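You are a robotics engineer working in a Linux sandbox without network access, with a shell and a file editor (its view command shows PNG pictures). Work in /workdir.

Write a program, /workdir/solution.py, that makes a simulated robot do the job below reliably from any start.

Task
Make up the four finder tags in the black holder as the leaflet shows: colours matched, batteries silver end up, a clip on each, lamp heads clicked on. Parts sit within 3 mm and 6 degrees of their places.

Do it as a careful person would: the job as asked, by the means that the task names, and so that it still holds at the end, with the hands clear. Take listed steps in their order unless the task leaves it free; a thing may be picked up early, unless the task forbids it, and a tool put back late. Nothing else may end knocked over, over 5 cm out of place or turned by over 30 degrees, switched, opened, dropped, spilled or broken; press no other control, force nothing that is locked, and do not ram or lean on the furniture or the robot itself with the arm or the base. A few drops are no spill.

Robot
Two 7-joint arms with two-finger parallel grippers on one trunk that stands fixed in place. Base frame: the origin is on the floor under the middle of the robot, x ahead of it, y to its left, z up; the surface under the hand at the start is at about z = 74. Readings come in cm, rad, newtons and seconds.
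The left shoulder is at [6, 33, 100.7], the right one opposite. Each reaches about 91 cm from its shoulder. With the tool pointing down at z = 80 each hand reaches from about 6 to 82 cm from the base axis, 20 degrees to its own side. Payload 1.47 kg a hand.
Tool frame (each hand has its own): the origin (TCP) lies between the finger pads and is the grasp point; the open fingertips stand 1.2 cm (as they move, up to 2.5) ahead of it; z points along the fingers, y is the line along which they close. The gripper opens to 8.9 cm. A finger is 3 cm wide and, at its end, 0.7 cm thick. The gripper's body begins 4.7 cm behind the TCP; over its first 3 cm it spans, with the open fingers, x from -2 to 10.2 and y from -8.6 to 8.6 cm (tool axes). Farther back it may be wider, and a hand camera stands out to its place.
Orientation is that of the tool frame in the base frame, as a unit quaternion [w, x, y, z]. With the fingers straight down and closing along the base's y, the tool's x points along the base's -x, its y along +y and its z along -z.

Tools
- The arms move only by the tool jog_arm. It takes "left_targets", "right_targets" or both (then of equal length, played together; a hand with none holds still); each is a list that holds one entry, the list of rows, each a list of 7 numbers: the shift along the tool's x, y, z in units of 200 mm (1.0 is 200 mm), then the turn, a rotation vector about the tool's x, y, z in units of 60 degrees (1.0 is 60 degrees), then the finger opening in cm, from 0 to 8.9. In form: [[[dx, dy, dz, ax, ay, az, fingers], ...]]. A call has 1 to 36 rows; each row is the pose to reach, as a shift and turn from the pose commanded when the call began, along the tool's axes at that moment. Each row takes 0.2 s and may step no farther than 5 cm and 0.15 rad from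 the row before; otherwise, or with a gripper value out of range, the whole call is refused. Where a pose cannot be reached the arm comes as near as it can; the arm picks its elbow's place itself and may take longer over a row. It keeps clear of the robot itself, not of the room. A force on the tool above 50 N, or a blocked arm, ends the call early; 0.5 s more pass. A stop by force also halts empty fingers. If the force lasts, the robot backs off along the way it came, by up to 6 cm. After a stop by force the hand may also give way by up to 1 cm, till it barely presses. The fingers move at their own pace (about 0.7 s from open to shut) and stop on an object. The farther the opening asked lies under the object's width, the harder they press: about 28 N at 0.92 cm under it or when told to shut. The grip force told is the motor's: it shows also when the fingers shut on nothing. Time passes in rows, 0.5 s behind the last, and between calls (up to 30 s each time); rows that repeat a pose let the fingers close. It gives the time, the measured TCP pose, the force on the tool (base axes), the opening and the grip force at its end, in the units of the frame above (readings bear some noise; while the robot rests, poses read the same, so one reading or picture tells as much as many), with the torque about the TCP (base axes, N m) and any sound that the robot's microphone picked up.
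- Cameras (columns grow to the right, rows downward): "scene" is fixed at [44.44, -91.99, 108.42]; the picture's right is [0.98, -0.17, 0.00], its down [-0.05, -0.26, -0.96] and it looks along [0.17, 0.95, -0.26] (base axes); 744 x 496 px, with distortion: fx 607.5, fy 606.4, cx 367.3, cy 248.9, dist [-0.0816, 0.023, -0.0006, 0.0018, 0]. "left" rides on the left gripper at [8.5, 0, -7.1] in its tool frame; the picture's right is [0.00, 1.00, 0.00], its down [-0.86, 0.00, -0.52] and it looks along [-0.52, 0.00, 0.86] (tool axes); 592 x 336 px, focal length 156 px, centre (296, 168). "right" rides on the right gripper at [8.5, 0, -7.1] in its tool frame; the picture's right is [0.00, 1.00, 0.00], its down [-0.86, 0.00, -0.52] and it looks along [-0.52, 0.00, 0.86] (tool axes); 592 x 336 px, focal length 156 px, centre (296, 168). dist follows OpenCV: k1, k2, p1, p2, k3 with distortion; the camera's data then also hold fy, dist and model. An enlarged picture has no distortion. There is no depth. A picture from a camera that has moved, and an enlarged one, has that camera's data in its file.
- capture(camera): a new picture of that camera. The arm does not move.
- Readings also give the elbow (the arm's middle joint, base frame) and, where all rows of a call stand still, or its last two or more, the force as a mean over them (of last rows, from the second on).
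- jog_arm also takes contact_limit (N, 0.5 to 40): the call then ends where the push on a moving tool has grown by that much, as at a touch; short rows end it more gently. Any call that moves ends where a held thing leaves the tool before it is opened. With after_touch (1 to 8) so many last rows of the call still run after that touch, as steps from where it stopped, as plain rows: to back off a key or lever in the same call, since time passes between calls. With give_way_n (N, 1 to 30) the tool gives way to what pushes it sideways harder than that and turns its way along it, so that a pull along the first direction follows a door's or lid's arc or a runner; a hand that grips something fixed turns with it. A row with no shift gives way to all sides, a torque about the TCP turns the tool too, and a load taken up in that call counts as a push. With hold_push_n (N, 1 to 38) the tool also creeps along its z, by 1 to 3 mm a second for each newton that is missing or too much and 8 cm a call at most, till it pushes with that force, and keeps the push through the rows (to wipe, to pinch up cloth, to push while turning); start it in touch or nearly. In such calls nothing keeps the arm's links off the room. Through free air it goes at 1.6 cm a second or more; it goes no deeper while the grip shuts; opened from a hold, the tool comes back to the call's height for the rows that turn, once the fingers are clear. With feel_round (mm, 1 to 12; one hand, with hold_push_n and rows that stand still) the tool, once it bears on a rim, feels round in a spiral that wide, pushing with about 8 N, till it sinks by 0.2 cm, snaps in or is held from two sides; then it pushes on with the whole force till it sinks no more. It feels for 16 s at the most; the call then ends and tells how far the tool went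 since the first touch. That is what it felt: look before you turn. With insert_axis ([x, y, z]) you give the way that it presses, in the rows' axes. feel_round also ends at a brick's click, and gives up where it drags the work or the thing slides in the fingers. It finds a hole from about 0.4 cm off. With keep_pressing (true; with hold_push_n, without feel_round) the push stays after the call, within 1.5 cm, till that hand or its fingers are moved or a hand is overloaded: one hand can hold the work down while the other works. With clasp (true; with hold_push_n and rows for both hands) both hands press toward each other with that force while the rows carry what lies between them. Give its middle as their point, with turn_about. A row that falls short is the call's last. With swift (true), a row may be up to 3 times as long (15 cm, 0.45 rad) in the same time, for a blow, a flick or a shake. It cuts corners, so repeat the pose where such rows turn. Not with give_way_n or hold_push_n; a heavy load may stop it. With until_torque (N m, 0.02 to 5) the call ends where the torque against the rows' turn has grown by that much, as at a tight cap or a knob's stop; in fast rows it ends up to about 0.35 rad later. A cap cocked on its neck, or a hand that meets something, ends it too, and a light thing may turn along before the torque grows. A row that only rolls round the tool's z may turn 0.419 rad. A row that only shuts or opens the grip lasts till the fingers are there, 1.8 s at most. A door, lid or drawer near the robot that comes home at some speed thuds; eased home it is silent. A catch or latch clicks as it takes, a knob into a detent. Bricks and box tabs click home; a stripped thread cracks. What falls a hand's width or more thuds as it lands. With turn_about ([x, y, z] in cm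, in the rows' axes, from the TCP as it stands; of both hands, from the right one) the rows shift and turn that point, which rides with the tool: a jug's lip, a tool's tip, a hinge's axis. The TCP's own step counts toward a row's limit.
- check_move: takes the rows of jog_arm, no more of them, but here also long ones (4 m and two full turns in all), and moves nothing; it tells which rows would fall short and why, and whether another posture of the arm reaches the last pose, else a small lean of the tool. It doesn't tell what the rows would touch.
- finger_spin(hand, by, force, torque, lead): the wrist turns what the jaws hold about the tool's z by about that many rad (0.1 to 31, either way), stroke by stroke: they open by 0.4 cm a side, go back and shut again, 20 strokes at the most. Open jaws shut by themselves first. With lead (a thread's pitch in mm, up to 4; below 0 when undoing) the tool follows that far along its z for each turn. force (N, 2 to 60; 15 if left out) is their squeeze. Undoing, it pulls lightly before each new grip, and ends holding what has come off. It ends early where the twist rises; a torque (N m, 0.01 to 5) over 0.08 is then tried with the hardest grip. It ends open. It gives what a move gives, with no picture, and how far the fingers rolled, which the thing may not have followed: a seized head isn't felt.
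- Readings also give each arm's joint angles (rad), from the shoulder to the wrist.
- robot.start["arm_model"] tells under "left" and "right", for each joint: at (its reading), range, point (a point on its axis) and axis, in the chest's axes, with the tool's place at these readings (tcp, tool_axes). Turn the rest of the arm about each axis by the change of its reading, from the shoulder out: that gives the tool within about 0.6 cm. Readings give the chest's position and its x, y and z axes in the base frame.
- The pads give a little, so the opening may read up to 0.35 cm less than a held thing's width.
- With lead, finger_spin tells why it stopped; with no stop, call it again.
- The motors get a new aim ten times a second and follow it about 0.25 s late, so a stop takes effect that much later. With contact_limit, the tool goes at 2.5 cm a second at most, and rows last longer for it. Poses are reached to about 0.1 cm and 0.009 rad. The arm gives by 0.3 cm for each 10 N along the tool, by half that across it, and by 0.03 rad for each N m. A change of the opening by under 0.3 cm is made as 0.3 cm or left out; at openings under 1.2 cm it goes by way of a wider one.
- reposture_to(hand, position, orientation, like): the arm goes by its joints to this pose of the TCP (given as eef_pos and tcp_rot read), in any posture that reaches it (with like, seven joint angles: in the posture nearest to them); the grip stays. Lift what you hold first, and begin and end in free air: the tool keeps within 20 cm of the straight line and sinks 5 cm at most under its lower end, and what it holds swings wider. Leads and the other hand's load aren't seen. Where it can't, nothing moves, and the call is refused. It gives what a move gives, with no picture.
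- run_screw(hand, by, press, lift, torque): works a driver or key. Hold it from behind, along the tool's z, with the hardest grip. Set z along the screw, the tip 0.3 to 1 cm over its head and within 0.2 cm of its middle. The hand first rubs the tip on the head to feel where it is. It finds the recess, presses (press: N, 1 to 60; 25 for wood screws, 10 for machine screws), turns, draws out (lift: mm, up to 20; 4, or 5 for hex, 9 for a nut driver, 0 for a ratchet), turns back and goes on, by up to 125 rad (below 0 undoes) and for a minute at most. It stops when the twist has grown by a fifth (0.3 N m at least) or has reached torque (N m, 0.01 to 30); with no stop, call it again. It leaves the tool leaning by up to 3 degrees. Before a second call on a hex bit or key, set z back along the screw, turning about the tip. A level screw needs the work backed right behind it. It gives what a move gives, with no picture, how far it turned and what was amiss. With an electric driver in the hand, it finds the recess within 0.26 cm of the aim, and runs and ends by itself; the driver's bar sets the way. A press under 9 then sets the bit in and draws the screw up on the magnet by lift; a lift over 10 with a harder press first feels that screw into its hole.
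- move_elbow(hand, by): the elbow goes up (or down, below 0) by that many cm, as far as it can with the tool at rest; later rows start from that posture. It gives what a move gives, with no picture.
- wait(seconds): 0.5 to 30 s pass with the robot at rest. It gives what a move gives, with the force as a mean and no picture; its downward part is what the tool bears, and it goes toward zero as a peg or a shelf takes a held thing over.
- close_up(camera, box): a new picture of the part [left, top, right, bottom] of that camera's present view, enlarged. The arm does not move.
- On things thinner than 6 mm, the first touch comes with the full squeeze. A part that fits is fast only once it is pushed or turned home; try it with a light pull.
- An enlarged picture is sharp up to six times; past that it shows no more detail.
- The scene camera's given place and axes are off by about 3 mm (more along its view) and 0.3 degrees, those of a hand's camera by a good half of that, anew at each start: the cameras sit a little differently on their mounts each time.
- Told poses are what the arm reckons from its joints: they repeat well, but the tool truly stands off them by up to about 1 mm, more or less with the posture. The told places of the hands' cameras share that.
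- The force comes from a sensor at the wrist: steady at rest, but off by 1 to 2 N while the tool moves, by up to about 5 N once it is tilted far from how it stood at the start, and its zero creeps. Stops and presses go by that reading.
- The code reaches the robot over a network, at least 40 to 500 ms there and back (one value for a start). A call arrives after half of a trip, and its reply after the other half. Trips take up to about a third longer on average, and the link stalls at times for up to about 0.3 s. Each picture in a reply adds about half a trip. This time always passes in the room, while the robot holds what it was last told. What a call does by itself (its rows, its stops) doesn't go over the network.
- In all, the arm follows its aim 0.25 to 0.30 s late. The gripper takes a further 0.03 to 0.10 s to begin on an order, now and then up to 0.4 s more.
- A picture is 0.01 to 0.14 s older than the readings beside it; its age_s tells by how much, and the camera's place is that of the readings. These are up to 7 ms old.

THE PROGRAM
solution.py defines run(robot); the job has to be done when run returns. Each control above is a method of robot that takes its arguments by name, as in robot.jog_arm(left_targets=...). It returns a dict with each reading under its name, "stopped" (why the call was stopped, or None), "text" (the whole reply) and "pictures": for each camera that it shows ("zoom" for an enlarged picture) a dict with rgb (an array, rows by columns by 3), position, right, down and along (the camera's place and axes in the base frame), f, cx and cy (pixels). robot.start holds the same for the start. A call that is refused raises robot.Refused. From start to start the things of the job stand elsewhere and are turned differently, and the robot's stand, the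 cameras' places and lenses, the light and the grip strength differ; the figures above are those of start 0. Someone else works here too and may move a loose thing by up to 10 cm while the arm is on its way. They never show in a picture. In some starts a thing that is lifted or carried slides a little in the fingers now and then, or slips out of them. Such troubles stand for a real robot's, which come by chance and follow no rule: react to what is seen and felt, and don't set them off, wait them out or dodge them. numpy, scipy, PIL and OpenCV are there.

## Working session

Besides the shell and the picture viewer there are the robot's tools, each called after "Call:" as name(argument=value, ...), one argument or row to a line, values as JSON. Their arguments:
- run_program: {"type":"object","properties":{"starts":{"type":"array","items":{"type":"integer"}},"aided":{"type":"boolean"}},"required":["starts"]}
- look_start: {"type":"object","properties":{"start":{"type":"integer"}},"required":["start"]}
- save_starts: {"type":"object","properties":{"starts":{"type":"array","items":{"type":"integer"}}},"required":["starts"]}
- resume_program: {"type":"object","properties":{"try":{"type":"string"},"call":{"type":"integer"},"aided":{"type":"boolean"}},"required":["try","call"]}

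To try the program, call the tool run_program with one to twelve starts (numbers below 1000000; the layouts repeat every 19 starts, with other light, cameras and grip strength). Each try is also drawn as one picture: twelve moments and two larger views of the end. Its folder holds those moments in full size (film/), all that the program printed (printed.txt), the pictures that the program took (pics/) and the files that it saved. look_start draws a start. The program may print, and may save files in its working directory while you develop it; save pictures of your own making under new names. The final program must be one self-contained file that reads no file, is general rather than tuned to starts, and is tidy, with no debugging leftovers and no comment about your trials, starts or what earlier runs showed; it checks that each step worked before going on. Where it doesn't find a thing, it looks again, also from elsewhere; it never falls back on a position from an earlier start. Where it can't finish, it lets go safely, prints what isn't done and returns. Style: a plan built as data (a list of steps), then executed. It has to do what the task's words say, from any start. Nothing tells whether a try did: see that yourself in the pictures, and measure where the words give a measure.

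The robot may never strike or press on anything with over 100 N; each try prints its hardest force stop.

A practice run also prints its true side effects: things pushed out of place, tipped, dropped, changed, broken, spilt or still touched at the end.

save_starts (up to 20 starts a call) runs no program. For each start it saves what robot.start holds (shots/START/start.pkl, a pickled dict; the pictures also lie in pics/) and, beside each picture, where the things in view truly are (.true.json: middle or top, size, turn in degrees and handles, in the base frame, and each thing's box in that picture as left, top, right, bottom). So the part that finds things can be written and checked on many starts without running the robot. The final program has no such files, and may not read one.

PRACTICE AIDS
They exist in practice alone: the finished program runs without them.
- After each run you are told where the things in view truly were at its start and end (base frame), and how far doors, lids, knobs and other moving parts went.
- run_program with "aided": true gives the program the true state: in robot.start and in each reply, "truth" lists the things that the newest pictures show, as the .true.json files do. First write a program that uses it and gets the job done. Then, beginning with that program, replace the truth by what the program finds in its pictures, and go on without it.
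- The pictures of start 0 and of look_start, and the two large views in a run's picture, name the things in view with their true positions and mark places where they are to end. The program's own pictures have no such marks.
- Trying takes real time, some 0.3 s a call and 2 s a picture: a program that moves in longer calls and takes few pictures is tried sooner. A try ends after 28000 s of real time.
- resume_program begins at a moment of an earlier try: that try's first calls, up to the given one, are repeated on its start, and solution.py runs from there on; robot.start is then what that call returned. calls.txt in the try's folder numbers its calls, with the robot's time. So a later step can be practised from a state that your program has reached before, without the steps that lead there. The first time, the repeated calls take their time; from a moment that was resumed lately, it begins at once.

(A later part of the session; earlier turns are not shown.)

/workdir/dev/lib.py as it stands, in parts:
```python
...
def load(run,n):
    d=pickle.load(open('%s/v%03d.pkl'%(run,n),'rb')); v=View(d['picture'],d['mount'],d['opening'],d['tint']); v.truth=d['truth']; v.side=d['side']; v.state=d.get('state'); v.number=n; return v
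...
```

Call:
run_program(
  starts=[100,101,102,103,104,105,106,107,108,109,110,111],
  aided=false,
)

```text
start 100: the program ran to its end; ended at 887 s after 516 calls; force stops 0; side effects: none; picture: runs/028_start100/film.png
truly, at the start (base frame, cm): tag barrel middle [40.4, 12.1, 77.2], turned 89.0 degrees; battery middle [46.1, 23.3, 76.7], turned -90.0 degrees; parcel clip middle [43.3, 1.4, 74.4], turned 109.0 degrees; tag barrel middle [35.0, 23.1, 77.2], turned -152.0 degrees; battery middle [46.1, 18.1, 76.7], turned -90.0 degrees; parcel clip middle [36.0, 16.2, 74.4], turned -70.0 degrees; tag barrel middle [38.4, -4.9, 77.2], turned -129.0 degrees; battery middle [46.1, 12.9, 76.7], turned -90.0 degrees; parcel clip middle [59.7, -18.0, 74.4], turned -168.0 degrees; tag barrel middle [32.0, -4.4, 77.2], turned 1.0 degrees; battery middle [46.1, 7.7, 76.7], turned -90.0 degrees; parcel clip middle [32.0, -22.2, 74.4], turned -167.0 degrees; lamp head middle [55.1, -23.8, 75.3], turned -102.0 degrees; lamp head middle [40.0, -25.4, 75.3], turned 125.0 degrees; lamp head middle [34.3, -14.0, 75.3], turned -16.0 degrees; lamp head middle [39.2, -20.0, 75.3], turned -130.0 degrees
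truly, at the end (base frame, cm): tag barrel middle [57.1, 10.4, 77.8], turned 89.0 degrees; parcel clip middle [57.0, 10.3, 78.7], turned -91.0 degrees; tag barrel middle [57.1, 4.1, 77.8], turned -152.0 degrees; parcel clip middle [57.0, -2.0, 78.7], turned -89.0 degrees; tag barrel middle [57.1, -2.1, 77.8], turned -129.0 degrees; parcel clip middle [56.9, 4.1, 78.7], turned -91.0 degrees; tag barrel middle [57.1, -8.3, 77.8], turned 2.0 degrees; parcel clip middle [57.0, -8.3, 78.7], turned -90.0 degrees; lamp head middle [57.1, 10.4, 82.5], turned 162.0 degrees; lamp head middle [57.1, 4.1, 82.6], turned 150.0 degrees; lamp head middle [57.1, -2.1, 82.5], turned -75.0 degrees; lamp head middle [57.1, -8.3, 82.5], turned -149.0 degrees; white plug middle [33.6, 48.0, 74.5], turned -180.0 degrees; yellow plug middle [41.8, 52.7, 74.6], turned -180.0 degrees; green plug middle [37.7, 38.6, 74.5], turned -180.0 degrees; red plug middle [50.0, 51.8, 74.6], turned -180.0 degrees
All four tags are made up.

start 101: the program ran to its end; ended at 1029 s after 555 calls; force stops 0; side effects: none; picture: runs/028_start101/film.png
truly, at the start (base frame, cm): tag barrel middle [31.9, 27.8, 77.2], turned 158.0 degrees; battery middle [46.1, 18.3, 76.7], turned -90.0 degrees; parcel clip middle [42.5, -4.5, 74.4], turned 100.0 degrees; tag barrel middle [51.1, 3.6, 77.2], turned 143.0 degrees; battery middle [46.1, 13.1, 76.7], turned -90.0 degrees; parcel clip middle [31.6, -11.9, 74.4], turned 15.0 degrees; tag barrel middle [51.1, 13.9, 77.2], turned -82.0 degrees; battery middle [46.1, 7.9, 76.7], turned -90.0 degrees; parcel clip middle [32.5, -20.8, 74.4], turned 118.0 degrees; tag barrel middle [32.9, 14.8, 77.2], turned -175.0 degrees; battery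 middle [46.1, 2.7, 76.7], turned -90.0 degrees; parcel clip middle [35.1, 5.4, 74.4], turned 58.0 degrees; lamp head middle [52.1, -5.2, 75.3], turned -96.0 degrees; lamp head middle [37.6, -7.6, 75.3], turned -106.0 degrees; lamp head middle [50.2, -18.5, 75.3], turned 65.0 degrees; lamp head middle [39.9, -18.0, 75.3], turned 87.0 degrees
truly, at the end (base frame, cm): tag barrel middle [57.1, 5.3, 77.8], turned 165.0 degrees; parcel clip middle [56.9, 5.3, 78.7], turned -89.0 degrees; tag barrel middle [57.1, -0.9, 77.8], turned 143.0 degrees; parcel clip middle [57.0, -7.0, 78.7], turned -90.0 degrees; tag barrel middle [57.1, -7.1, 77.8], turned -81.0 degrees; parcel clip middle [57.0, -13.3, 78.7], turned -89.0 degrees; tag barrel middle [57.1, -13.3, 77.8], turned -176.0 degrees; parcel clip middle [57.0, -0.9, 78.7], turned -90.0 degrees; lamp head middle [57.1, 5.3, 82.5], turned -164.0 degrees; lamp head middle [57.1, -0.9, 82.5], turned -150.0 degrees; lamp head middle [57.1, -7.1, 82.5], turned -175.0 degrees; lamp head middle [57.1, -13.3, 82.5], turned -150.0 degrees; tag leaflet middle [74.7, -6.2, 87.3], turned -83.0 degrees; green plug middle [37.7, 33.6, 74.5], turned -180.0 degrees
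All four tags are made up.

start 102: the program ran to its end; ended at 867 s after 563 calls; force stops 0; side effects: none; picture: runs/028_start102/film.png
truly, at the start (base frame, cm): tag barrel middle [55.4, 16.6, 77.2], turned 89.0 degrees; battery middle [61.1, 28.3, 76.7], turned -90.0 degrees; parcel clip middle [79.8, -14.4, 74.4], turned -91.0 degrees; tag barrel middle [52.3, 22.6, 77.2], turned 73.0 degrees; battery middle [61.1, 23.1, 76.7], turned -90.0 degrees; parcel clip middle [54.5, -11.5, 74.4], turned -43.0 degrees; tag barrel middle [47.3, -11.9, 77.2], turned -54.0 degrees; battery middle [61.1, 17.9, 76.7], turned -90.0 degrees; parcel clip middle [47.8, 13.4, 74.4], turned 145.0 degrees; tag barrel middle [54.1, -6.1, 77.2], turned 119.0 degrees; battery middle [61.1, 12.7, 76.7], turned -90.0 degrees; parcel clip middle [66.9, -2.3, 74.4], turned -14.0 degrees; lamp head middle [47.7, -21.2, 75.3], turned -166.0 degrees; lamp head middle [77.0, -19.6, 75.3], turned 10.0 degrees; lamp head middle [66.4, 4.5, 75.3], turned -82.0 degrees; lamp head middle [55.7, 1.3, 75.3], turned -116.0 degrees
truly, at the end (base frame, cm): tag barrel middle [72.1, 15.3, 77.8], turned 89.0 degrees; parcel clip middle [72.0, -3.2, 78.7], turned -89.0 degrees; tag barrel middle [72.1, 9.1, 77.8], turned 74.0 degrees; parcel clip middle [72.0, 3.0, 78.7], turned -90.0 degrees; tag barrel middle [72.1, 3.0, 77.8], turned -54.0 degrees; parcel clip middle [72.0, 9.2, 78.7], turned -90.0 degrees; tag barrel middle [72.1, -3.2, 77.8], turned 119.0 degrees; parcel clip middle [72.0, 15.3, 78.7], turned -90.0 degrees; lamp head middle [72.1, 15.3, 82.5], turned 119.0 degrees; lamp head middle [72.1, 9.1, 82.5], turned 178.0 degrees; lamp head middle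 [72.1, 3.0, 82.5], turned -177.0 degrees; lamp head middle [72.1, -3.2, 82.5], turned 90.0 degrees; tag leaflet middle [88.8, 13.1, 87.3], turned -93.0 degrees; green plug middle [52.7, 43.6, 74.5], turned -180.0 degrees
All four tags are made up.

start 103: the program ran to its end; ended at 944 s after 532 calls; force stops 0; side effects: none; picture: runs/028_start103/film.png
truly, at the start (base frame, cm): tag barrel middle [65.5, 23.0, 77.2], turned -23.0 degrees; battery middle [51.1, 18.3, 76.7], turned -90.0 degrees; parcel clip middle [61.1, 16.3, 74.4], turned 153.0 degrees; tag barrel middle [48.8, -5.4, 77.2], turned 175.0 degrees; battery middle [51.1, 13.1, 76.7], turned -90.0 degrees; parcel clip middle [41.7, -20.8, 74.4], turned 136.0 degrees; tag barrel middle [56.2, 8.7, 77.2], turned -77.0 degrees; battery middle [51.1, 7.9, 76.7], turned -90.0 degrees; parcel clip middle [41.6, 2.7, 74.4], turned 177.0 degrees; tag barrel middle [40.7, 12.0, 77.2], turned -153.0 degrees; battery middle [51.1, 2.7, 76.7], turned -90.0 degrees; parcel clip middle [51.8, -32.2, 74.4], turned -40.0 degrees; lamp head middle [57.5, -16.0, 75.3], turned 49.0 degrees; lamp head middle [58.3, -32.6, 75.3], turned 98.0 degrees; lamp head middle [42.9, -30.6, 75.3], turned 129.0 degrees; lamp head middle [64.2, -29.6, 75.3], turned -53.0 degrees
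truly, at the end (base frame, cm): tag barrel middle [62.1, 5.3, 77.8], turned -24.0 degrees; parcel clip middle [62.0, 5.3, 78.7], turned -89.0 degrees; tag barrel middle [62.1, -0.8, 77.8], turned 175.0 degrees; parcel clip middle [61.9, -7.1, 78.7], turned -91.0 degrees; tag barrel middle [62.1, -7.1, 77.8], turned -77.0 degrees; parcel clip middle [62.0, -0.8, 78.7], turned -91.0 degrees; tag barrel middle [62.1, -13.2, 77.8], turned 175.0 degrees; parcel clip middle [62.0, -13.2, 78.7], turned -89.0 degrees; lamp head middle [62.1, 5.3, 82.5], turned 96.0 degrees; lamp head middle [62.1, -0.8, 82.5], turned 150.0 degrees; lamp head middle [62.1, -7.1, 82.5], turned -75.0 degrees; lamp head middle [62.1, -13.2, 82.5], turned -95.0 degrees; white plug middle [38.6, 43.0, 74.5], turned -180.0 degrees; yellow plug middle [46.8, 47.7, 74.6], turned -180.0 degrees; green plug middle [42.7, 33.6, 74.5], turned -180.0 degrees; red plug middle [55.0, 46.8, 74.6], turned -180.0 degrees
All four tags are made up.

start 104: the program ran to its end; ended at 902 s after 559 calls; force stops 0; side effects: none; picture: runs/028_start104/film.png
truly, at the start (base frame, cm): tag barrel middle [49.7, 4.5, 77.2], turned 86.0 degrees; battery middle [51.1, 23.3, 76.7], turned -90.0 degrees; parcel clip middle [56.2, 13.4, 74.4], turned 102.0 degrees; tag barrel middle [67.8, 18.0, 77.2], turned -160.0 degrees; battery middle [51.1, 18.1, 76.7], turned -90.0 degrees; parcel clip middle [57.8, -11.0, 74.4], turned 24.0 degrees; tag barrel middle [43.9, -9.8, 77.2], turned -88.0 degrees; battery middle [51.1, 12.9, 76.7], turned -90.0 degrees; parcel clip middle [39.6, -1.9, 74.4], turned -46.0 degrees; tag barrel middle [54.8, 32.3, 77.2], turned -29.0 degrees; battery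 middle [51.1, 7.7, 76.7], turned -90.0 degrees; parcel clip middle [59.0, 8.1, 75.8], turned -42.0 degrees; lamp head middle [42.7, -16.4, 75.3], turned -163.0 degrees; lamp head middle [62.2, -20.2, 75.3], turned -121.0 degrees; lamp head middle [42.9, 11.2, 75.3], turned -158.0 degrees; lamp head middle [55.1, 0.4, 75.3], turned -100.0 degrees
truly, at the end (base frame, cm): tag barrel middle [62.1, 10.3, 77.8], turned -154.0 degrees; parcel clip middle [62.0, 4.1, 78.7], turned -91.0 degrees; tag barrel middle [62.1, 4.1, 77.8], turned -161.0 degrees; parcel clip middle [62.0, -8.3, 78.7], turned -92.0 degrees; tag barrel middle [62.1, -2.1, 77.8], turned -87.0 degrees; parcel clip middle [62.0, -2.0, 78.7], turned -91.0 degrees; tag barrel middle [62.1, -8.3, 77.8], turned -31.0 degrees; parcel clip middle [62.0, 10.3, 78.7], turned -91.0 degrees; lamp head middle [62.1, 10.3, 82.5], turned 60.0 degrees; lamp head middle [62.1, 4.2, 82.5], turned 165.0 degrees; lamp head middle [62.1, -2.1, 82.5], turned -74.0 degrees; lamp head middle [62.1, -8.3, 82.5], turned -160.0 degrees; steel roller middle [55.7, -45.0, 76.4], turned 0.0 degrees; green plug middle [42.7, 38.6, 74.5], turned -180.0 degrees
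the clip does not lie as it did; trying again
the green lamp head has been moved; trying again
All four tags are made up.

start 105: the program ran to its end; ended at 905 s after 525 calls; force stops 0; side effects: none; picture: runs/028_start105/film.png
truly, at the start (base frame, cm): tag barrel middle [42.7, 25.4, 77.2], turned -136.0 degrees; battery middle [51.1, 18.3, 76.7], turned -90.0 degrees; parcel clip middle [59.7, -16.2, 75.2], turned -63.0 degrees; tag barrel middle [39.8, 6.6, 77.2], turned 121.0 degrees; battery middle [51.1, 13.1, 76.7], turned -90.0 degrees; parcel clip middle [40.0, -11.7, 74.4], turned -26.0 degrees; tag barrel middle [58.1, 19.4, 77.2], turned 155.0 degrees; battery middle [51.1, 7.9, 76.7], turned -90.0 degrees; parcel clip middle [41.7, -18.2, 74.4], turned 60.0 degrees; tag barrel middle [47.1, 11.4, 77.2], turned 132.0 degrees; battery middle [51.1, 2.7, 76.7], turned -90.0 degrees; parcel clip middle [61.3, -28.0, 74.4], turned 82.0 degrees; lamp head middle [42.6, -4.1, 75.3], turned 49.0 degrees; lamp head middle [49.9, -5.6, 75.3], turned -46.0 degrees; lamp head middle [34.7, -3.4, 75.3], turned -143.0 degrees; lamp head middle [68.7, -25.1, 75.3], turned -135.0 degrees
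truly, at the end (base frame, cm): tag barrel middle [62.1, 5.3, 77.8], turned -135.0 degrees; parcel clip middle [62.0, -13.3, 78.7], turned -91.0 degrees; tag barrel middle [62.1, -0.9, 77.8], turned 121.0 degrees; parcel clip middle [62.0, 5.3, 78.7], turned -92.0 degrees; tag barrel middle [62.2, -7.1, 77.8], turned 155.0 degrees; parcel clip middle [62.0, -0.9, 78.7], turned -89.0 degrees; tag barrel middle [62.1, -13.3, 77.8], turned 132.0 degrees; battery middle [62.1, -0.9, 79.6], turned -75.0 degrees; parcel clip middle [62.1, -7.1, 78.7], turned -91.0 degrees; lamp head middle [62.1, 5.3, 82.5], turned -121.0 degrees; lamp head middle [62.1, -0.9, 82.5], turned -166.0 degrees; lamp head middle [62.1, -7.1, 82.6], turned -149.0 degrees; lamp head middle [62.1, -13.3, 82.5], turned 149.0 degrees; white plug middle [38.6, 43.0, 74.5], turned -180.0 degrees; yellow plug middle [46.8, 47.7, 74.6], turned -180.0 degrees; tag leaflet middle [77.3, 6.0, 87.3], turned -78.0 degrees
the red lamp head has been moved; trying again
All four tags are made up.

start 106: the program ran to its end; ended at 1041 s after 593 calls; force stops 0; side effects: none; picture: runs/028_start106/film.png
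truly, at the start (base frame, cm): tag barrel middle [39.1, 19.5, 77.2], turned -77.0 degrees; battery middle [46.1, 18.3, 76.7], turned -90.0 degrees; parcel clip middle [53.9, -11.8, 75.8], turned -73.0 degrees; tag barrel middle [31.9, -5.8, 77.2], turned -112.0 degrees; battery middle [46.1, 13.1, 76.7], turned -90.0 degrees; parcel clip middle [35.8, -21.4, 74.4], turned 46.0 degrees; tag barrel middle [43.7, 25.1, 77.2], turned -95.0 degrees; battery middle [46.1, 7.9, 76.7], turned -90.0 degrees; parcel clip middle [51.3, 7.4, 74.4], turned -175.0 degrees; tag barrel middle [34.3, 0.6, 77.2], turned 15.0 degrees; battery middle [46.1, 2.7, 76.7], turned -90.0 degrees; parcel clip middle [63.1, -29.9, 74.4], turned -69.0 degrees; lamp head middle [46.2, -31.0, 75.3], turned 65.0 degrees; lamp head middle [41.3, 5.8, 75.3], turned 137.0 degrees; lamp head middle [49.6, -24.4, 75.3], turned -90.0 degrees; lamp head middle [46.1, -4.5, 75.3], turned 170.0 degrees
truly, at the end (base frame, cm): tag barrel middle [57.1, 5.3, 77.8], turned -77.0 degrees; parcel clip middle [57.0, 5.3, 78.7], turned -91.0 degrees; tag barrel middle [57.1, -0.9, 77.8], turned -113.0 degrees; battery middle [57.1, -7.1, 79.6], turned -97.0 degrees; parcel clip middle [57.0, -7.1, 78.7], turned -91.0 degrees; tag barrel middle [57.1, -7.1, 77.8], turned -94.0 degrees; parcel clip middle [57.0, -13.4, 78.7], turned -90.0 degrees; tag barrel middle [57.1, -13.3, 77.8], turned 30.0 degrees; battery middle [57.2, 5.4, 79.6], turned -77.0 degrees; parcel clip middle [57.0, -0.9, 78.7], turned -89.0 degrees; lamp head middle [57.1, 5.3, 82.5], turned 122.0 degrees; lamp head middle [57.1, -0.9, 82.5], turned 102.0 degrees; lamp head middle [57.1, -7.1, 82.5], turned 160.0 degrees; lamp head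 middle [57.2, -13.3, 82.6], turned -151.0 degrees; white plug middle [33.6, 43.0, 74.5], turned -180.0 degrees; yellow plug middle [41.8, 47.7, 74.6], turned -180.0 degrees
All four tags are made up.

start 107: the program ran to its end; ended at 842 s after 467 calls; force stops 0; side effects: none; picture: runs/028_start107/film.png
truly, at the start (base frame, cm): tag barrel middle [42.1, 25.8, 77.2], turned 83.0 degrees; battery middle [46.1, 13.3, 76.7], turned -90.0 degrees; parcel clip middle [49.8, -9.5, 74.4], turned -109.0 degrees; tag barrel middle [41.5, -5.3, 77.2], turned -7.0 degrees; battery middle [46.1, 8.1, 76.7], turned -90.0 degrees; parcel clip middle [39.2, -33.8, 74.4], turned -88.0 degrees; tag barrel middle [50.3, -14.7, 77.2], turned 122.0 degrees; battery middle [46.1, 2.9, 76.7], turned -90.0 degrees; parcel clip middle [51.7, -28.0, 74.4], turned 143.0 degrees; tag barrel middle [41.7, 20.3, 77.2], turned 59.0 degrees; battery middle [46.1, -2.3, 76.7], turned -90.0 degrees; parcel clip middle [58.2, -29.6, 74.4], turned -5.0 degrees; lamp head middle [34.3, -19.6, 75.3], turned -129.0 degrees; lamp head middle [33.6, -25.9, 75.3], turned 93.0 degrees; lamp head middle [34.0, 0.7, 75.3], turned -40.0 degrees; lamp head middle [39.7, -13.5, 75.3], turned 154.0 degrees
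truly, at the end (base frame, cm): tag barrel middle [57.1, 0.3, 77.8], turned 83.0 degrees; battery middle [57.1, -18.3, 79.6], turned -119.0 degrees; parcel clip middle [57.0, 0.3, 78.7], turned -89.0 degrees; tag barrel middle [57.1, -5.9, 77.8], turned -7.0 degrees; parcel clip middle [56.9, -18.3, 78.7], turned -91.0 degrees; tag barrel middle [57.1, -12.0, 77.8], turned 122.0 degrees; parcel clip middle [57.0, -12.0, 78.7], turned -91.0 degrees; tag barrel middle [57.1, -18.3, 77.8], turned 74.0 degrees; parcel clip middle [57.0, -5.8, 78.7], turned -91.0 degrees; lamp head middle [57.1, 0.3, 82.5], turned -150.0 degrees; lamp head middle [57.1, -5.9, 82.5], turned -136.0 degrees; lamp head middle [57.2, -12.1, 82.6], turned -151.0 degrees; lamp head middle [57.0, -18.2, 82.6], turned -165.0 degrees; steel roller middle [50.7, -55.0, 76.4], turned 0.0 degrees; tag leaflet middle [75.1, -3.9, 87.3], turned -82.0 degrees; brake roller middle [56.5, -55.0, 76.4], turned 0.0 degrees
All four tags are made up.

start 108: the program ran to its end; ended at 995 s after 536 calls; force stops 0; side effects: none; picture: runs/028_start108/film.png
truly, at the start (base frame, cm): tag barrel middle [46.8, 45.6, 77.2], turned -162.0 degrees; battery middle [51.1, 28.3, 76.7], turned -90.0 degrees; parcel clip middle [35.6, 24.0, 74.4], turned 35.0 degrees; tag barrel middle [64.0, 29.0, 77.2], turned -164.0 degrees; battery middle [51.1, 23.1, 76.7], turned -90.0 degrees; parcel clip middle [58.2, 27.2, 74.4], turned 61.0 degrees; tag barrel middle [54.1, 38.6, 77.2], turned 95.0 degrees; battery middle [51.1, 17.9, 76.7], turned -90.0 degrees; parcel clip middle [41.9, -0.1, 74.4], turned -7.0 degrees; tag barrel middle [42.9, 17.2, 77.2], turned -76.0 degrees;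 battery middle [51.1, 12.7, 76.7], turned -90.0 degrees; parcel clip middle [54.6, 6.4, 74.4], turned 170.0 degrees; lamp head middle [56.2, -10.5, 75.3], turned -136.0 degrees; lamp head middle [48.5, 5.5, 75.3], turned -173.0 degrees; lamp head middle [49.7, -19.8, 75.3], turned 160.0 degrees; lamp head middle [39.6, -12.2, 75.3], turned 160.0 degrees
truly, at the end (base frame, cm): tag barrel middle [62.1, 15.3, 77.8], turned -162.0 degrees; parcel clip middle [62.0, 9.1, 78.7], turned -90.0 degrees; tag barrel middle [62.1, 9.1, 77.8], turned -164.0 degrees; parcel clip middle [62.0, -3.4, 78.7], turned -91.0 degrees; tag barrel middle [62.1, 2.9, 77.8], turned 94.0 degrees; parcel clip middle [62.0, 15.3, 78.7], turned -91.0 degrees; tag barrel middle [62.1, -3.3, 77.8], turned -88.0 degrees; parcel clip middle [62.0, 2.9, 78.7], turned -89.0 degrees; lamp head middle [62.1, 15.3, 82.5], turned 105.0 degrees; lamp head middle [62.1, 9.1, 82.5], turned 75.0 degrees; lamp head middle [62.1, 2.9, 82.5], turned -179.0 degrees; lamp head middle [62.1, -3.4, 82.6], turned -151.0 degrees; tag leaflet middle [81.1, 8.3, 87.3], turned -79.0 degrees; steel roller middle [55.7, -40.0, 76.4], turned 0.0 degrees; green plug middle [42.7, 43.6, 74.5], turned 180.0 degrees
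All four tags are made up.

start 109: the program ran to its end; ended at 1026 s after 522 calls; force stops 0; side effects: none; picture: runs/028_start109/film.png
truly, at the start (base frame, cm): tag barrel middle [37.0, -5.4, 77.2], turned 113.0 degrees; battery middle [46.1, 8.3, 76.7], turned -90.0 degrees; parcel clip middle [40.1, -32.2, 74.4], turned -106.0 degrees; tag barrel middle [52.0, 13.0, 77.2], turned 6.0 degrees; battery middle [46.1, 3.1, 76.7], turned -90.0 degrees; parcel clip middle [56.6, 5.2, 74.4], turned 56.0 degrees; tag barrel middle [46.3, 16.3, 77.2], turned -117.0 degrees; battery middle [46.1, -2.1, 76.7], turned -90.0 degrees; parcel clip middle [42.6, -13.6, 74.4], turned 18.0 degrees; tag barrel middle [37.3, 4.1, 77.2], turned -171.0 degrees; battery middle [46.1, -7.3, 76.7], turned -90.0 degrees; parcel clip middle [31.9, -37.7, 74.4], turned 10.0 degrees; lamp head middle [49.8, -7.1, 75.3], turned 79.0 degrees; lamp head middle [36.2, -15.3, 75.3], turned -32.0 degrees; lamp head middle [37.6, -26.8, 75.3], turned -173.0 degrees; lamp head middle [49.2, -14.3, 75.3], turned -72.0 degrees
truly, at the end (base frame, cm): tag barrel middle [57.1, -4.7, 77.8], turned 112.0 degrees; battery middle [57.1, -23.2, 79.6], turned -73.0 degrees; parcel clip middle [57.0, -17.1, 78.7], turned -92.0 degrees; tag barrel middle [57.1, -10.9, 77.8], turned 6.0 degrees; parcel clip middle [57.0, -4.7, 78.7], turned -89.0 degrees; tag barrel middle [57.1, -17.1, 77.8], turned -118.0 degrees; parcel clip middle [57.0, -10.9, 78.7], turned -91.0 degrees; tag barrel middle [57.1, -23.3, 77.8], turned -170.0 degrees; parcel clip middle [57.0, -23.3, 78.7], turned -90.0 degrees; lamp head middle [57.1, -4.7, 82.5], turned 146.0 degrees; lamp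 head middle [57.1, -10.9, 82.5], turned 103.0 degrees; lamp head middle [57.1, -17.1, 82.5], turned -164.0 degrees; lamp head middle [57.1, -23.3, 82.6], turned -179.0 degrees; steel roller middle [50.8, -60.0, 76.4], turned 0.0 degrees; brake roller middle [56.5, -60.0, 76.4], turned 0.0 degrees; tag leaflet middle [77.2, -3.4, 87.3], turned -101.0 degrees
All four tags are made up.

start 110: the program ran to its end; ended at 821 s after 502 calls; force stops 0; side effects: none; picture: runs/028_start110/film.png
truly, at the start (base frame, cm): tag barrel middle [40.8, -8.2, 77.2], turned 69.0 degrees; battery middle [46.1, 8.3, 76.7], turned -90.0 degrees; parcel clip middle [32.8, -28.1, 74.4], turned 147.0 degrees; tag barrel middle [38.8, 11.0, 77.2], turned 180.0 degrees; battery middle [46.1, 3.1, 76.7], turned -90.0 degrees; parcel clip middle [54.3, -33.8, 74.4], turned -109.0 degrees; tag barrel middle [45.2, 18.7, 77.2], turned -167.0 degrees; battery middle [46.1, -2.1, 76.7], turned -90.0 degrees; parcel clip middle [39.7, -40.7, 74.4], turned 3.0 degrees; tag barrel middle [65.0, 11.1, 77.2], turned -40.0 degrees; battery middle [46.1, -7.3, 76.7], turned -90.0 degrees; parcel clip middle [34.5, -21.2, 74.4], turned 75.0 degrees; lamp head middle [32.6, -34.4, 75.3], turned 8.0 degrees; lamp head middle [51.5, -17.0, 75.3], turned -17.0 degrees; lamp head middle [34.5, -13.3, 75.3], turned 175.0 degrees; lamp head middle [42.3, -15.3, 75.3], turned -91.0 degrees
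truly, at the end (base frame, cm): tag barrel middle [57.1, -4.7, 77.8], turned 69.0 degrees; parcel clip middle [57.0, -17.1, 78.7], turned -91.0 degrees; tag barrel middle [57.1, -10.9, 77.8], turned 174.0 degrees; parcel clip middle [57.0, -10.9, 78.7], turned -91.0 degrees; tag barrel middle [57.1, -17.1, 77.8], turned -166.0 degrees; parcel clip middle [57.0, -23.2, 78.7], turned -90.0 degrees; tag barrel middle [57.1, -23.3, 77.8], turned -86.0 degrees; parcel clip middle [57.0, -4.7, 78.7], turned -89.0 degrees; lamp head middle [57.1, -4.7, 82.5], turned 120.0 degrees; lamp head middle [57.1, -10.9, 82.5], turned -175.0 degrees; lamp head middle [57.1, -17.1, 82.6], turned -164.0 degrees; lamp head middle [57.1, -23.3, 82.6], turned 179.0 degrees; steel roller middle [50.8, -60.0, 76.4], turned 0.0 degrees; brake roller middle [56.5, -60.0, 76.4], turned 0.0 degrees; green plug middle [37.7, 23.6, 74.5], turned -180.0 degrees
All four tags are made up.

start 111: the program ran to its end; ended at 937 s after 499 calls; force stops 0; side effects: none; picture: runs/028_start111/film.png
truly, at the start (base frame, cm): tag barrel middle [38.5, 14.0, 77.2], turned 71.0 degrees; battery middle [46.1, 23.3, 76.7], turned -90.0 degrees; parcel clip middle [42.5, 19.4, 74.4], turned 3.0 degrees; tag barrel middle [54.3, 25.5, 77.2], turned 119.0 degrees; battery middle [46.1, 18.1, 76.7], turned -90.0 degrees; parcel clip middle [39.1, -16.8, 74.4], turned -60.0 degrees; tag barrel middle [49.1, 10.4, 77.2], turned -81.0 degrees; battery middle [46.1, 12.9, 76.7], turned -90.0 degrees; parcel clip middle [36.1, -7.8, 74.4], turned -61.0 degrees; tag barrel middle [49.6, 3.3, 77.2], turned -10.0 degrees; battery middle [46.1, 7.7, 76.7], turned -90.0 degrees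; parcel clip middle [32.0, -23.5, 74.4], turned -83.0 degrees; lamp head middle [50.9, 18.2, 75.3], turned 29.0 degrees; lamp head middle [61.1, -22.2, 75.3], turned -60.0 degrees; lamp head middle [55.0, -18.4, 75.3], turned 103.0 degrees; lamp head middle [40.0, 3.7, 75.3], turned -100.0 degrees
truly, at the end (base frame, cm): tag barrel middle [57.1, 10.3, 77.8], turned 72.0 degrees; parcel clip middle [57.0, -8.3, 78.7], turned -89.0 degrees; tag barrel middle [57.1, 4.1, 77.8], turned 119.0 degrees; parcel clip middle [57.0, 4.1, 78.7], turned -91.0 degrees; tag barrel middle [57.1, -2.1, 77.8], turned -80.0 degrees; parcel clip middle [57.0, 10.3, 78.7], turned -89.0 degrees; tag barrel middle [57.1, -8.3, 77.8], turned -10.0 degrees; parcel clip middle [57.0, -2.1, 78.7], turned -89.0 degrees; lamp head middle [57.1, 10.3, 82.5], turned -120.0 degrees; lamp head middle [57.1, 4.1, 82.5], turned 165.0 degrees; lamp head middle [57.1, -2.1, 82.5], turned -89.0 degrees; lamp head middle [57.1, -8.3, 82.5], turned -151.0 degrees; steel roller middle [50.7, -45.0, 76.4], turned 0.0 degrees; tag leaflet middle [73.7, 6.9, 87.3], turned -88.0 degrees; brake roller middle [56.5, -45.0, 76.4], turned 0.0 degrees
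All four tags are made up.
```

```bash
cd /workdir && ls runs/028_start100; ls runs/028_start100/film; ls runs/028_start100/pics | wc -l; tail -32 runs/028_start100/calls.txt | cut -c1-200; cat runs/028_start100/printed.txt
```

```text
calls.txt
film
film.png
pics
printed.txt
solution.py
00_0s.png
01_52s.png
02_77s.png
03_121s.png
04_153s.png
05_215s.png
06_273s.png
07_383s.png
08_475s.png
09_653s.png
10_765s.png
11_887s.png
378
485 832.1 s jog_arm
486 832.4 s close_up
487 838.1 s jog_arm
488 838.4 s close_up
489 839.8 s close_up
490 841.6 s jog_arm
491 843.8 s jog_arm
492 844.0 s close_up
493 845.5 s jog_arm
494 849.2 s jog_arm
495 850.5 s jog_arm
496 852.5 s jog_arm
497 852.7 s close_up
498 857.9 s jog_arm
499 860.8 s jog_arm
500 862.0 s jog_arm
501 863.2 s jog_arm
502 864.3 s jog_arm
503 865.5 s jog_arm
504 866.6 s jog_arm
505 869.0 s jog_arm
506 869.2 s close_up
507 873.0 s jog_arm
508 873.2 s close_up
509 875.6 s jog_arm
510 875.9 s close_up
511 878.2 s jog_arm
512 878.4 s close_up
513 881.3 s jog_arm
514 881.5 s close_up
515 883.9 s jog_arm
516 886.4 s jog_arm
All four tags are made up.
```

View /workdir/runs/028_start100/film.png

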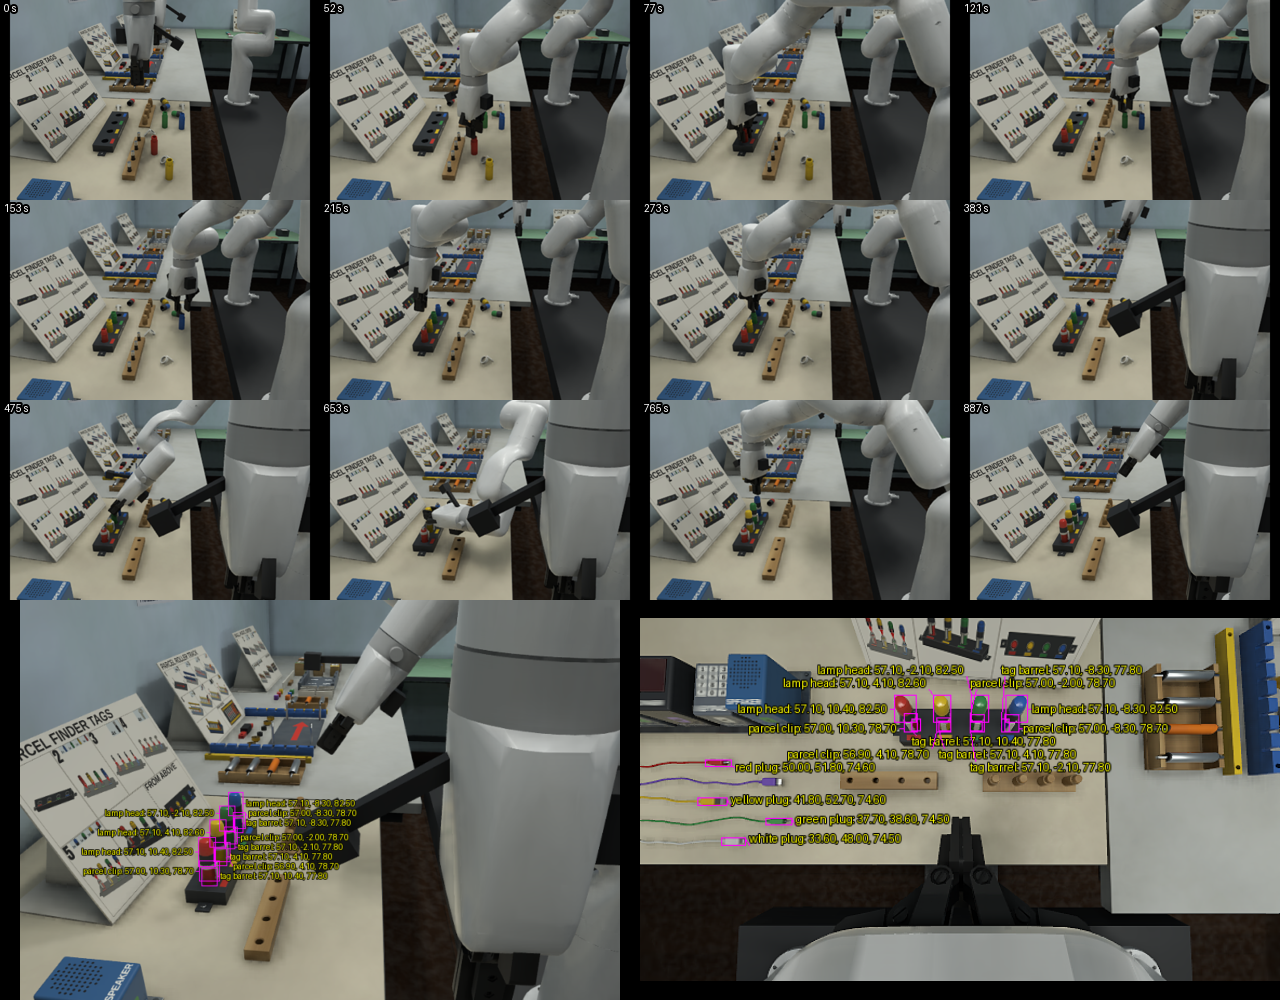

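```bash
cd /workdir && ls runs/028_start100/pics | head -8; cat runs/028_start100/pics/$(ls runs/028_start100/pics | tail -2 | head -1); cat > dev/checks.py <<'E'
"""contact sheet of the check pictures: python dev/checks.py out run:x:y0 ...  (x, y0 = red barrel)"""
import sys,glob,json,numpy as np
from PIL import Image,ImageDraw
rows=[]
for a in sys.argv[2:]:
    run,x,y=a.split(':'); x=float(x); y=float(y)
    tags=[np.array([x-0.1,y-6.2*k,78.7]) for k in range(4)]
    hits=[[] for _ in tags]
    for f in sorted(glob.glob(f'runs/{run}/pics/*_zoom.json'),key=lambda f:int(f.split('/')[-1].split('_')[0])):
        j=json.load(open(f)); eye=np.array(j['position']); R=np.array([j['right'],j['down'],j['along']])
        for k,t in enumerate(tags):
            l=R@(t-eye); px=l[:2]/l[2]*j['f']+[j['cx'],j['cy']]
            if abs(np.linalg.norm(t-eye)-19.5)<0.45 and abs(px[0]-296)<45 and 100<px[1]<300: hits[k].append((f[:-4]+'png',px))
    rows.append((run,hits))
W,H=150,190
s=Image.new('RGB',(8*W,H*len(rows))); d=ImageDraw.Draw(s)
for r,(run,hits) in enumerate(rows):
    for k,h in enumerate(hits):
        for c,(f,px) in ((k,h[-2] if len(h)>1 else h[-1]),(4+k,h[-1])) if h else ():
            m=Image.open(f).convert('RGB').crop((int(px[0])-132,0,int(px[0])+132,336)).resize((W,H),Image.LANCZOS)
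            s.paste(m,(c*W,r*H)); d.text((c*W+2,r*H+2),run[4:]+' '+f.split('/')[-1][:3],fill='magenta')
s.save(sys.argv[1])
E
python dev/checks.py tmp/show.png 028_start100:57.1:10.3 028_start101:57.1:5.3 028_start102:72.1:15.3 028_start103:62.1:5.3 028_start104:62.1:10.3 028_start105:62.1:5.3
python dev/checks.py tmp/show2.png 028_start106:57.1:5.3 028_start107:57.1:0.3 028_start108:62.1:15.3 028_start109:57.1:-4.7 028_start110:57.1:-4.7 028_start111:57.1:10.3
```

```text
000_left.json
000_left.png
000_right.json
000_right.png
000_scene.json
000_scene.png
008_zoom.json
008_zoom.png
{"position": [48.36, -3.31, 95.57], "right": [-0.4979, -0.8671, 0.0069], "down": [-0.8616, 0.4938, -0.1183], "along": [0.0992, -0.0648, -0.9929], "f": 464.0, "cx": 295.4, "cy": 444.8, "age_s": 0.019}
```

View /workdir/tmp/show.png

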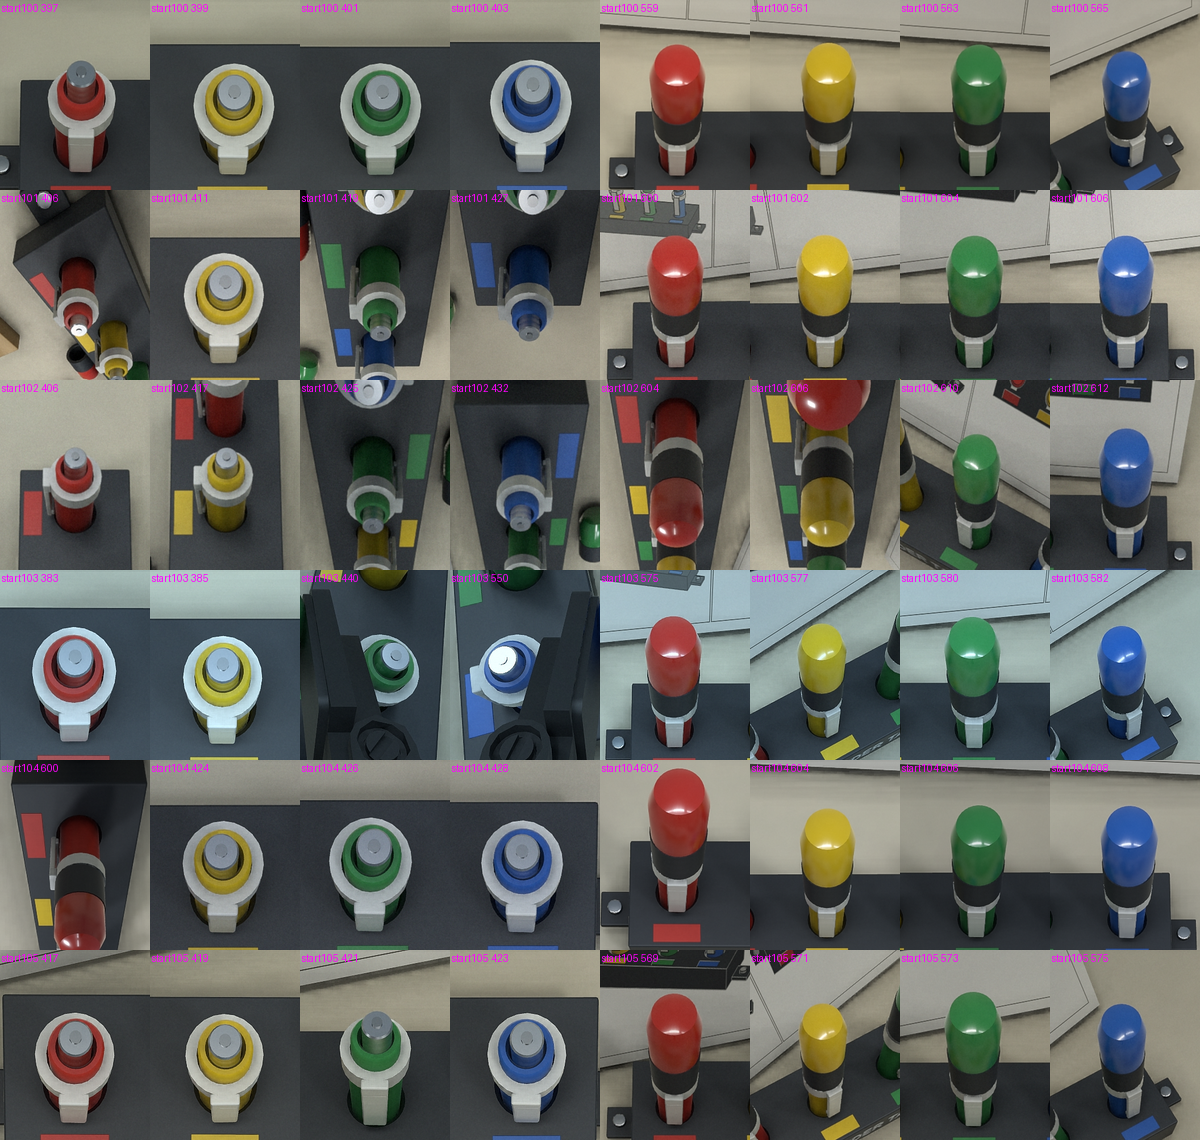

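View /workdir/tmp/show2.png

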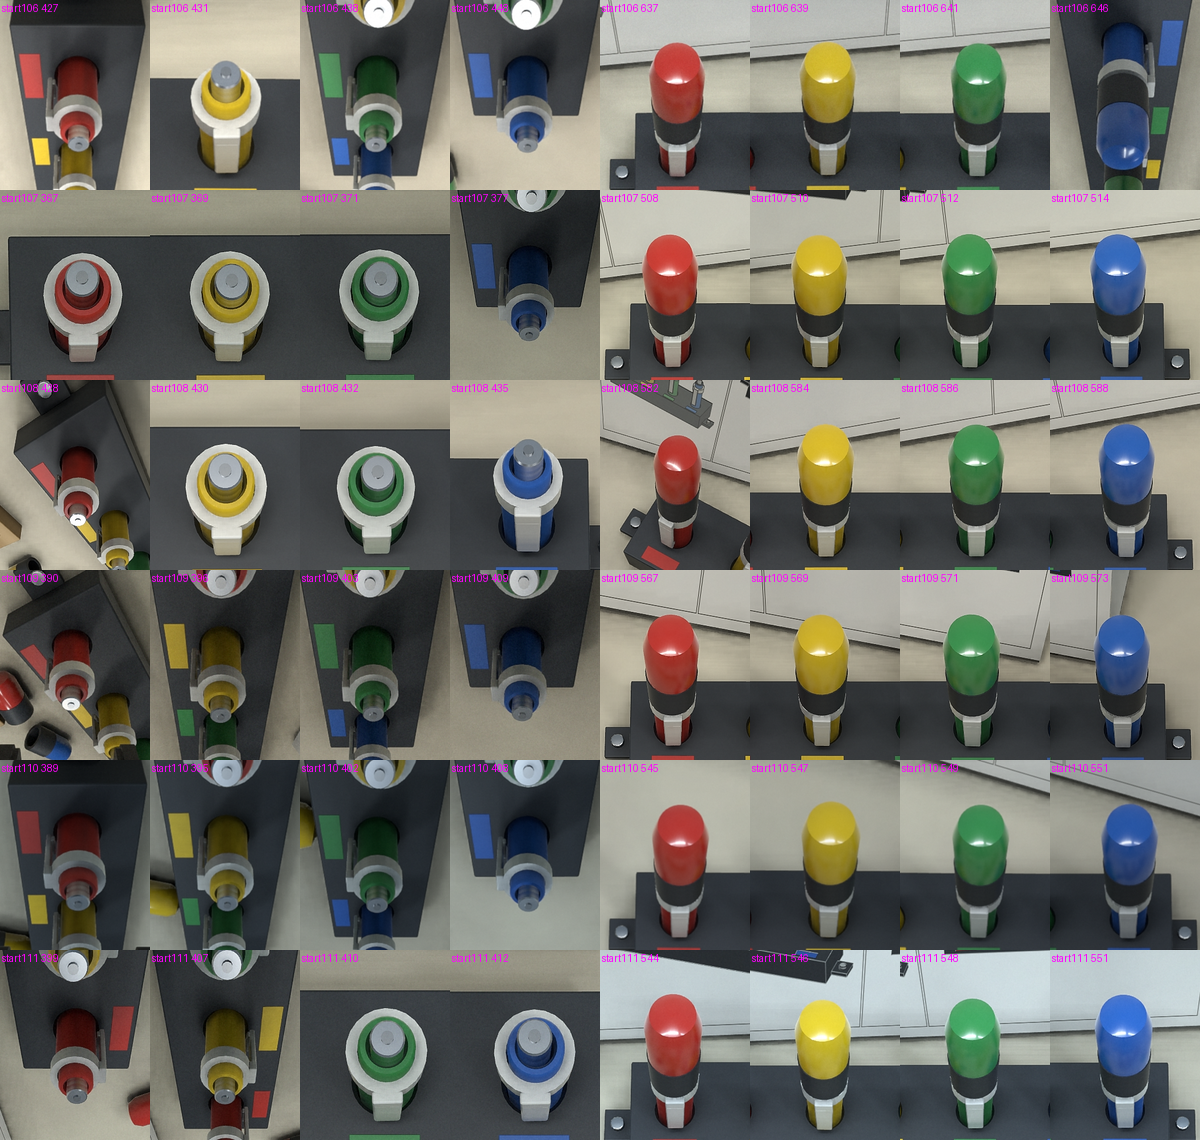

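```bash
cd /workdir && grep -ah 'pressed down' runs/02[347]_*/log.txt | awk '{print $3}' | sort | uniq -c; grep -ac 'snap' runs/027_*/log.txt; python - <<'E'
from PIL import Image
import glob
fs=sorted(glob.glob('/workdir/runs/028_start104/pics/4[12]?_zoom.png'))[-7:-3]
print(fs)
ims=[Image.open(f).convert('RGB') for f in fs]
s=Image.new('RGB',(1184,672))
for i,m in enumerate(ims): s.paste(m,((i%2)*592,(i//2)*336))
s.save('/workdir/tmp/show.png')
E
```

```text
    109 True
runs/027_start62/log.txt:4
runs/027_start63/log.txt:4
runs/027_start67/log.txt:4
runs/027_start70/log.txt:4
runs/027_start71/log.txt:4
runs/027_start72/log.txt:4
runs/027_start75/log.txt:4
runs/027_start76/log.txt:4
runs/027_start77/log.txt:4
runs/027_start78/log.txt:4
runs/027_start79/log.txt:4
runs/027_start86/log.txt:4
['/workdir/runs/028_start104/pics/416_zoom.png', '/workdir/runs/028_start104/pics/418_zoom.png', '/workdir/runs/028_start104/pics/420_zoom.png', '/workdir/runs/028_start104/pics/422_zoom.png']
```

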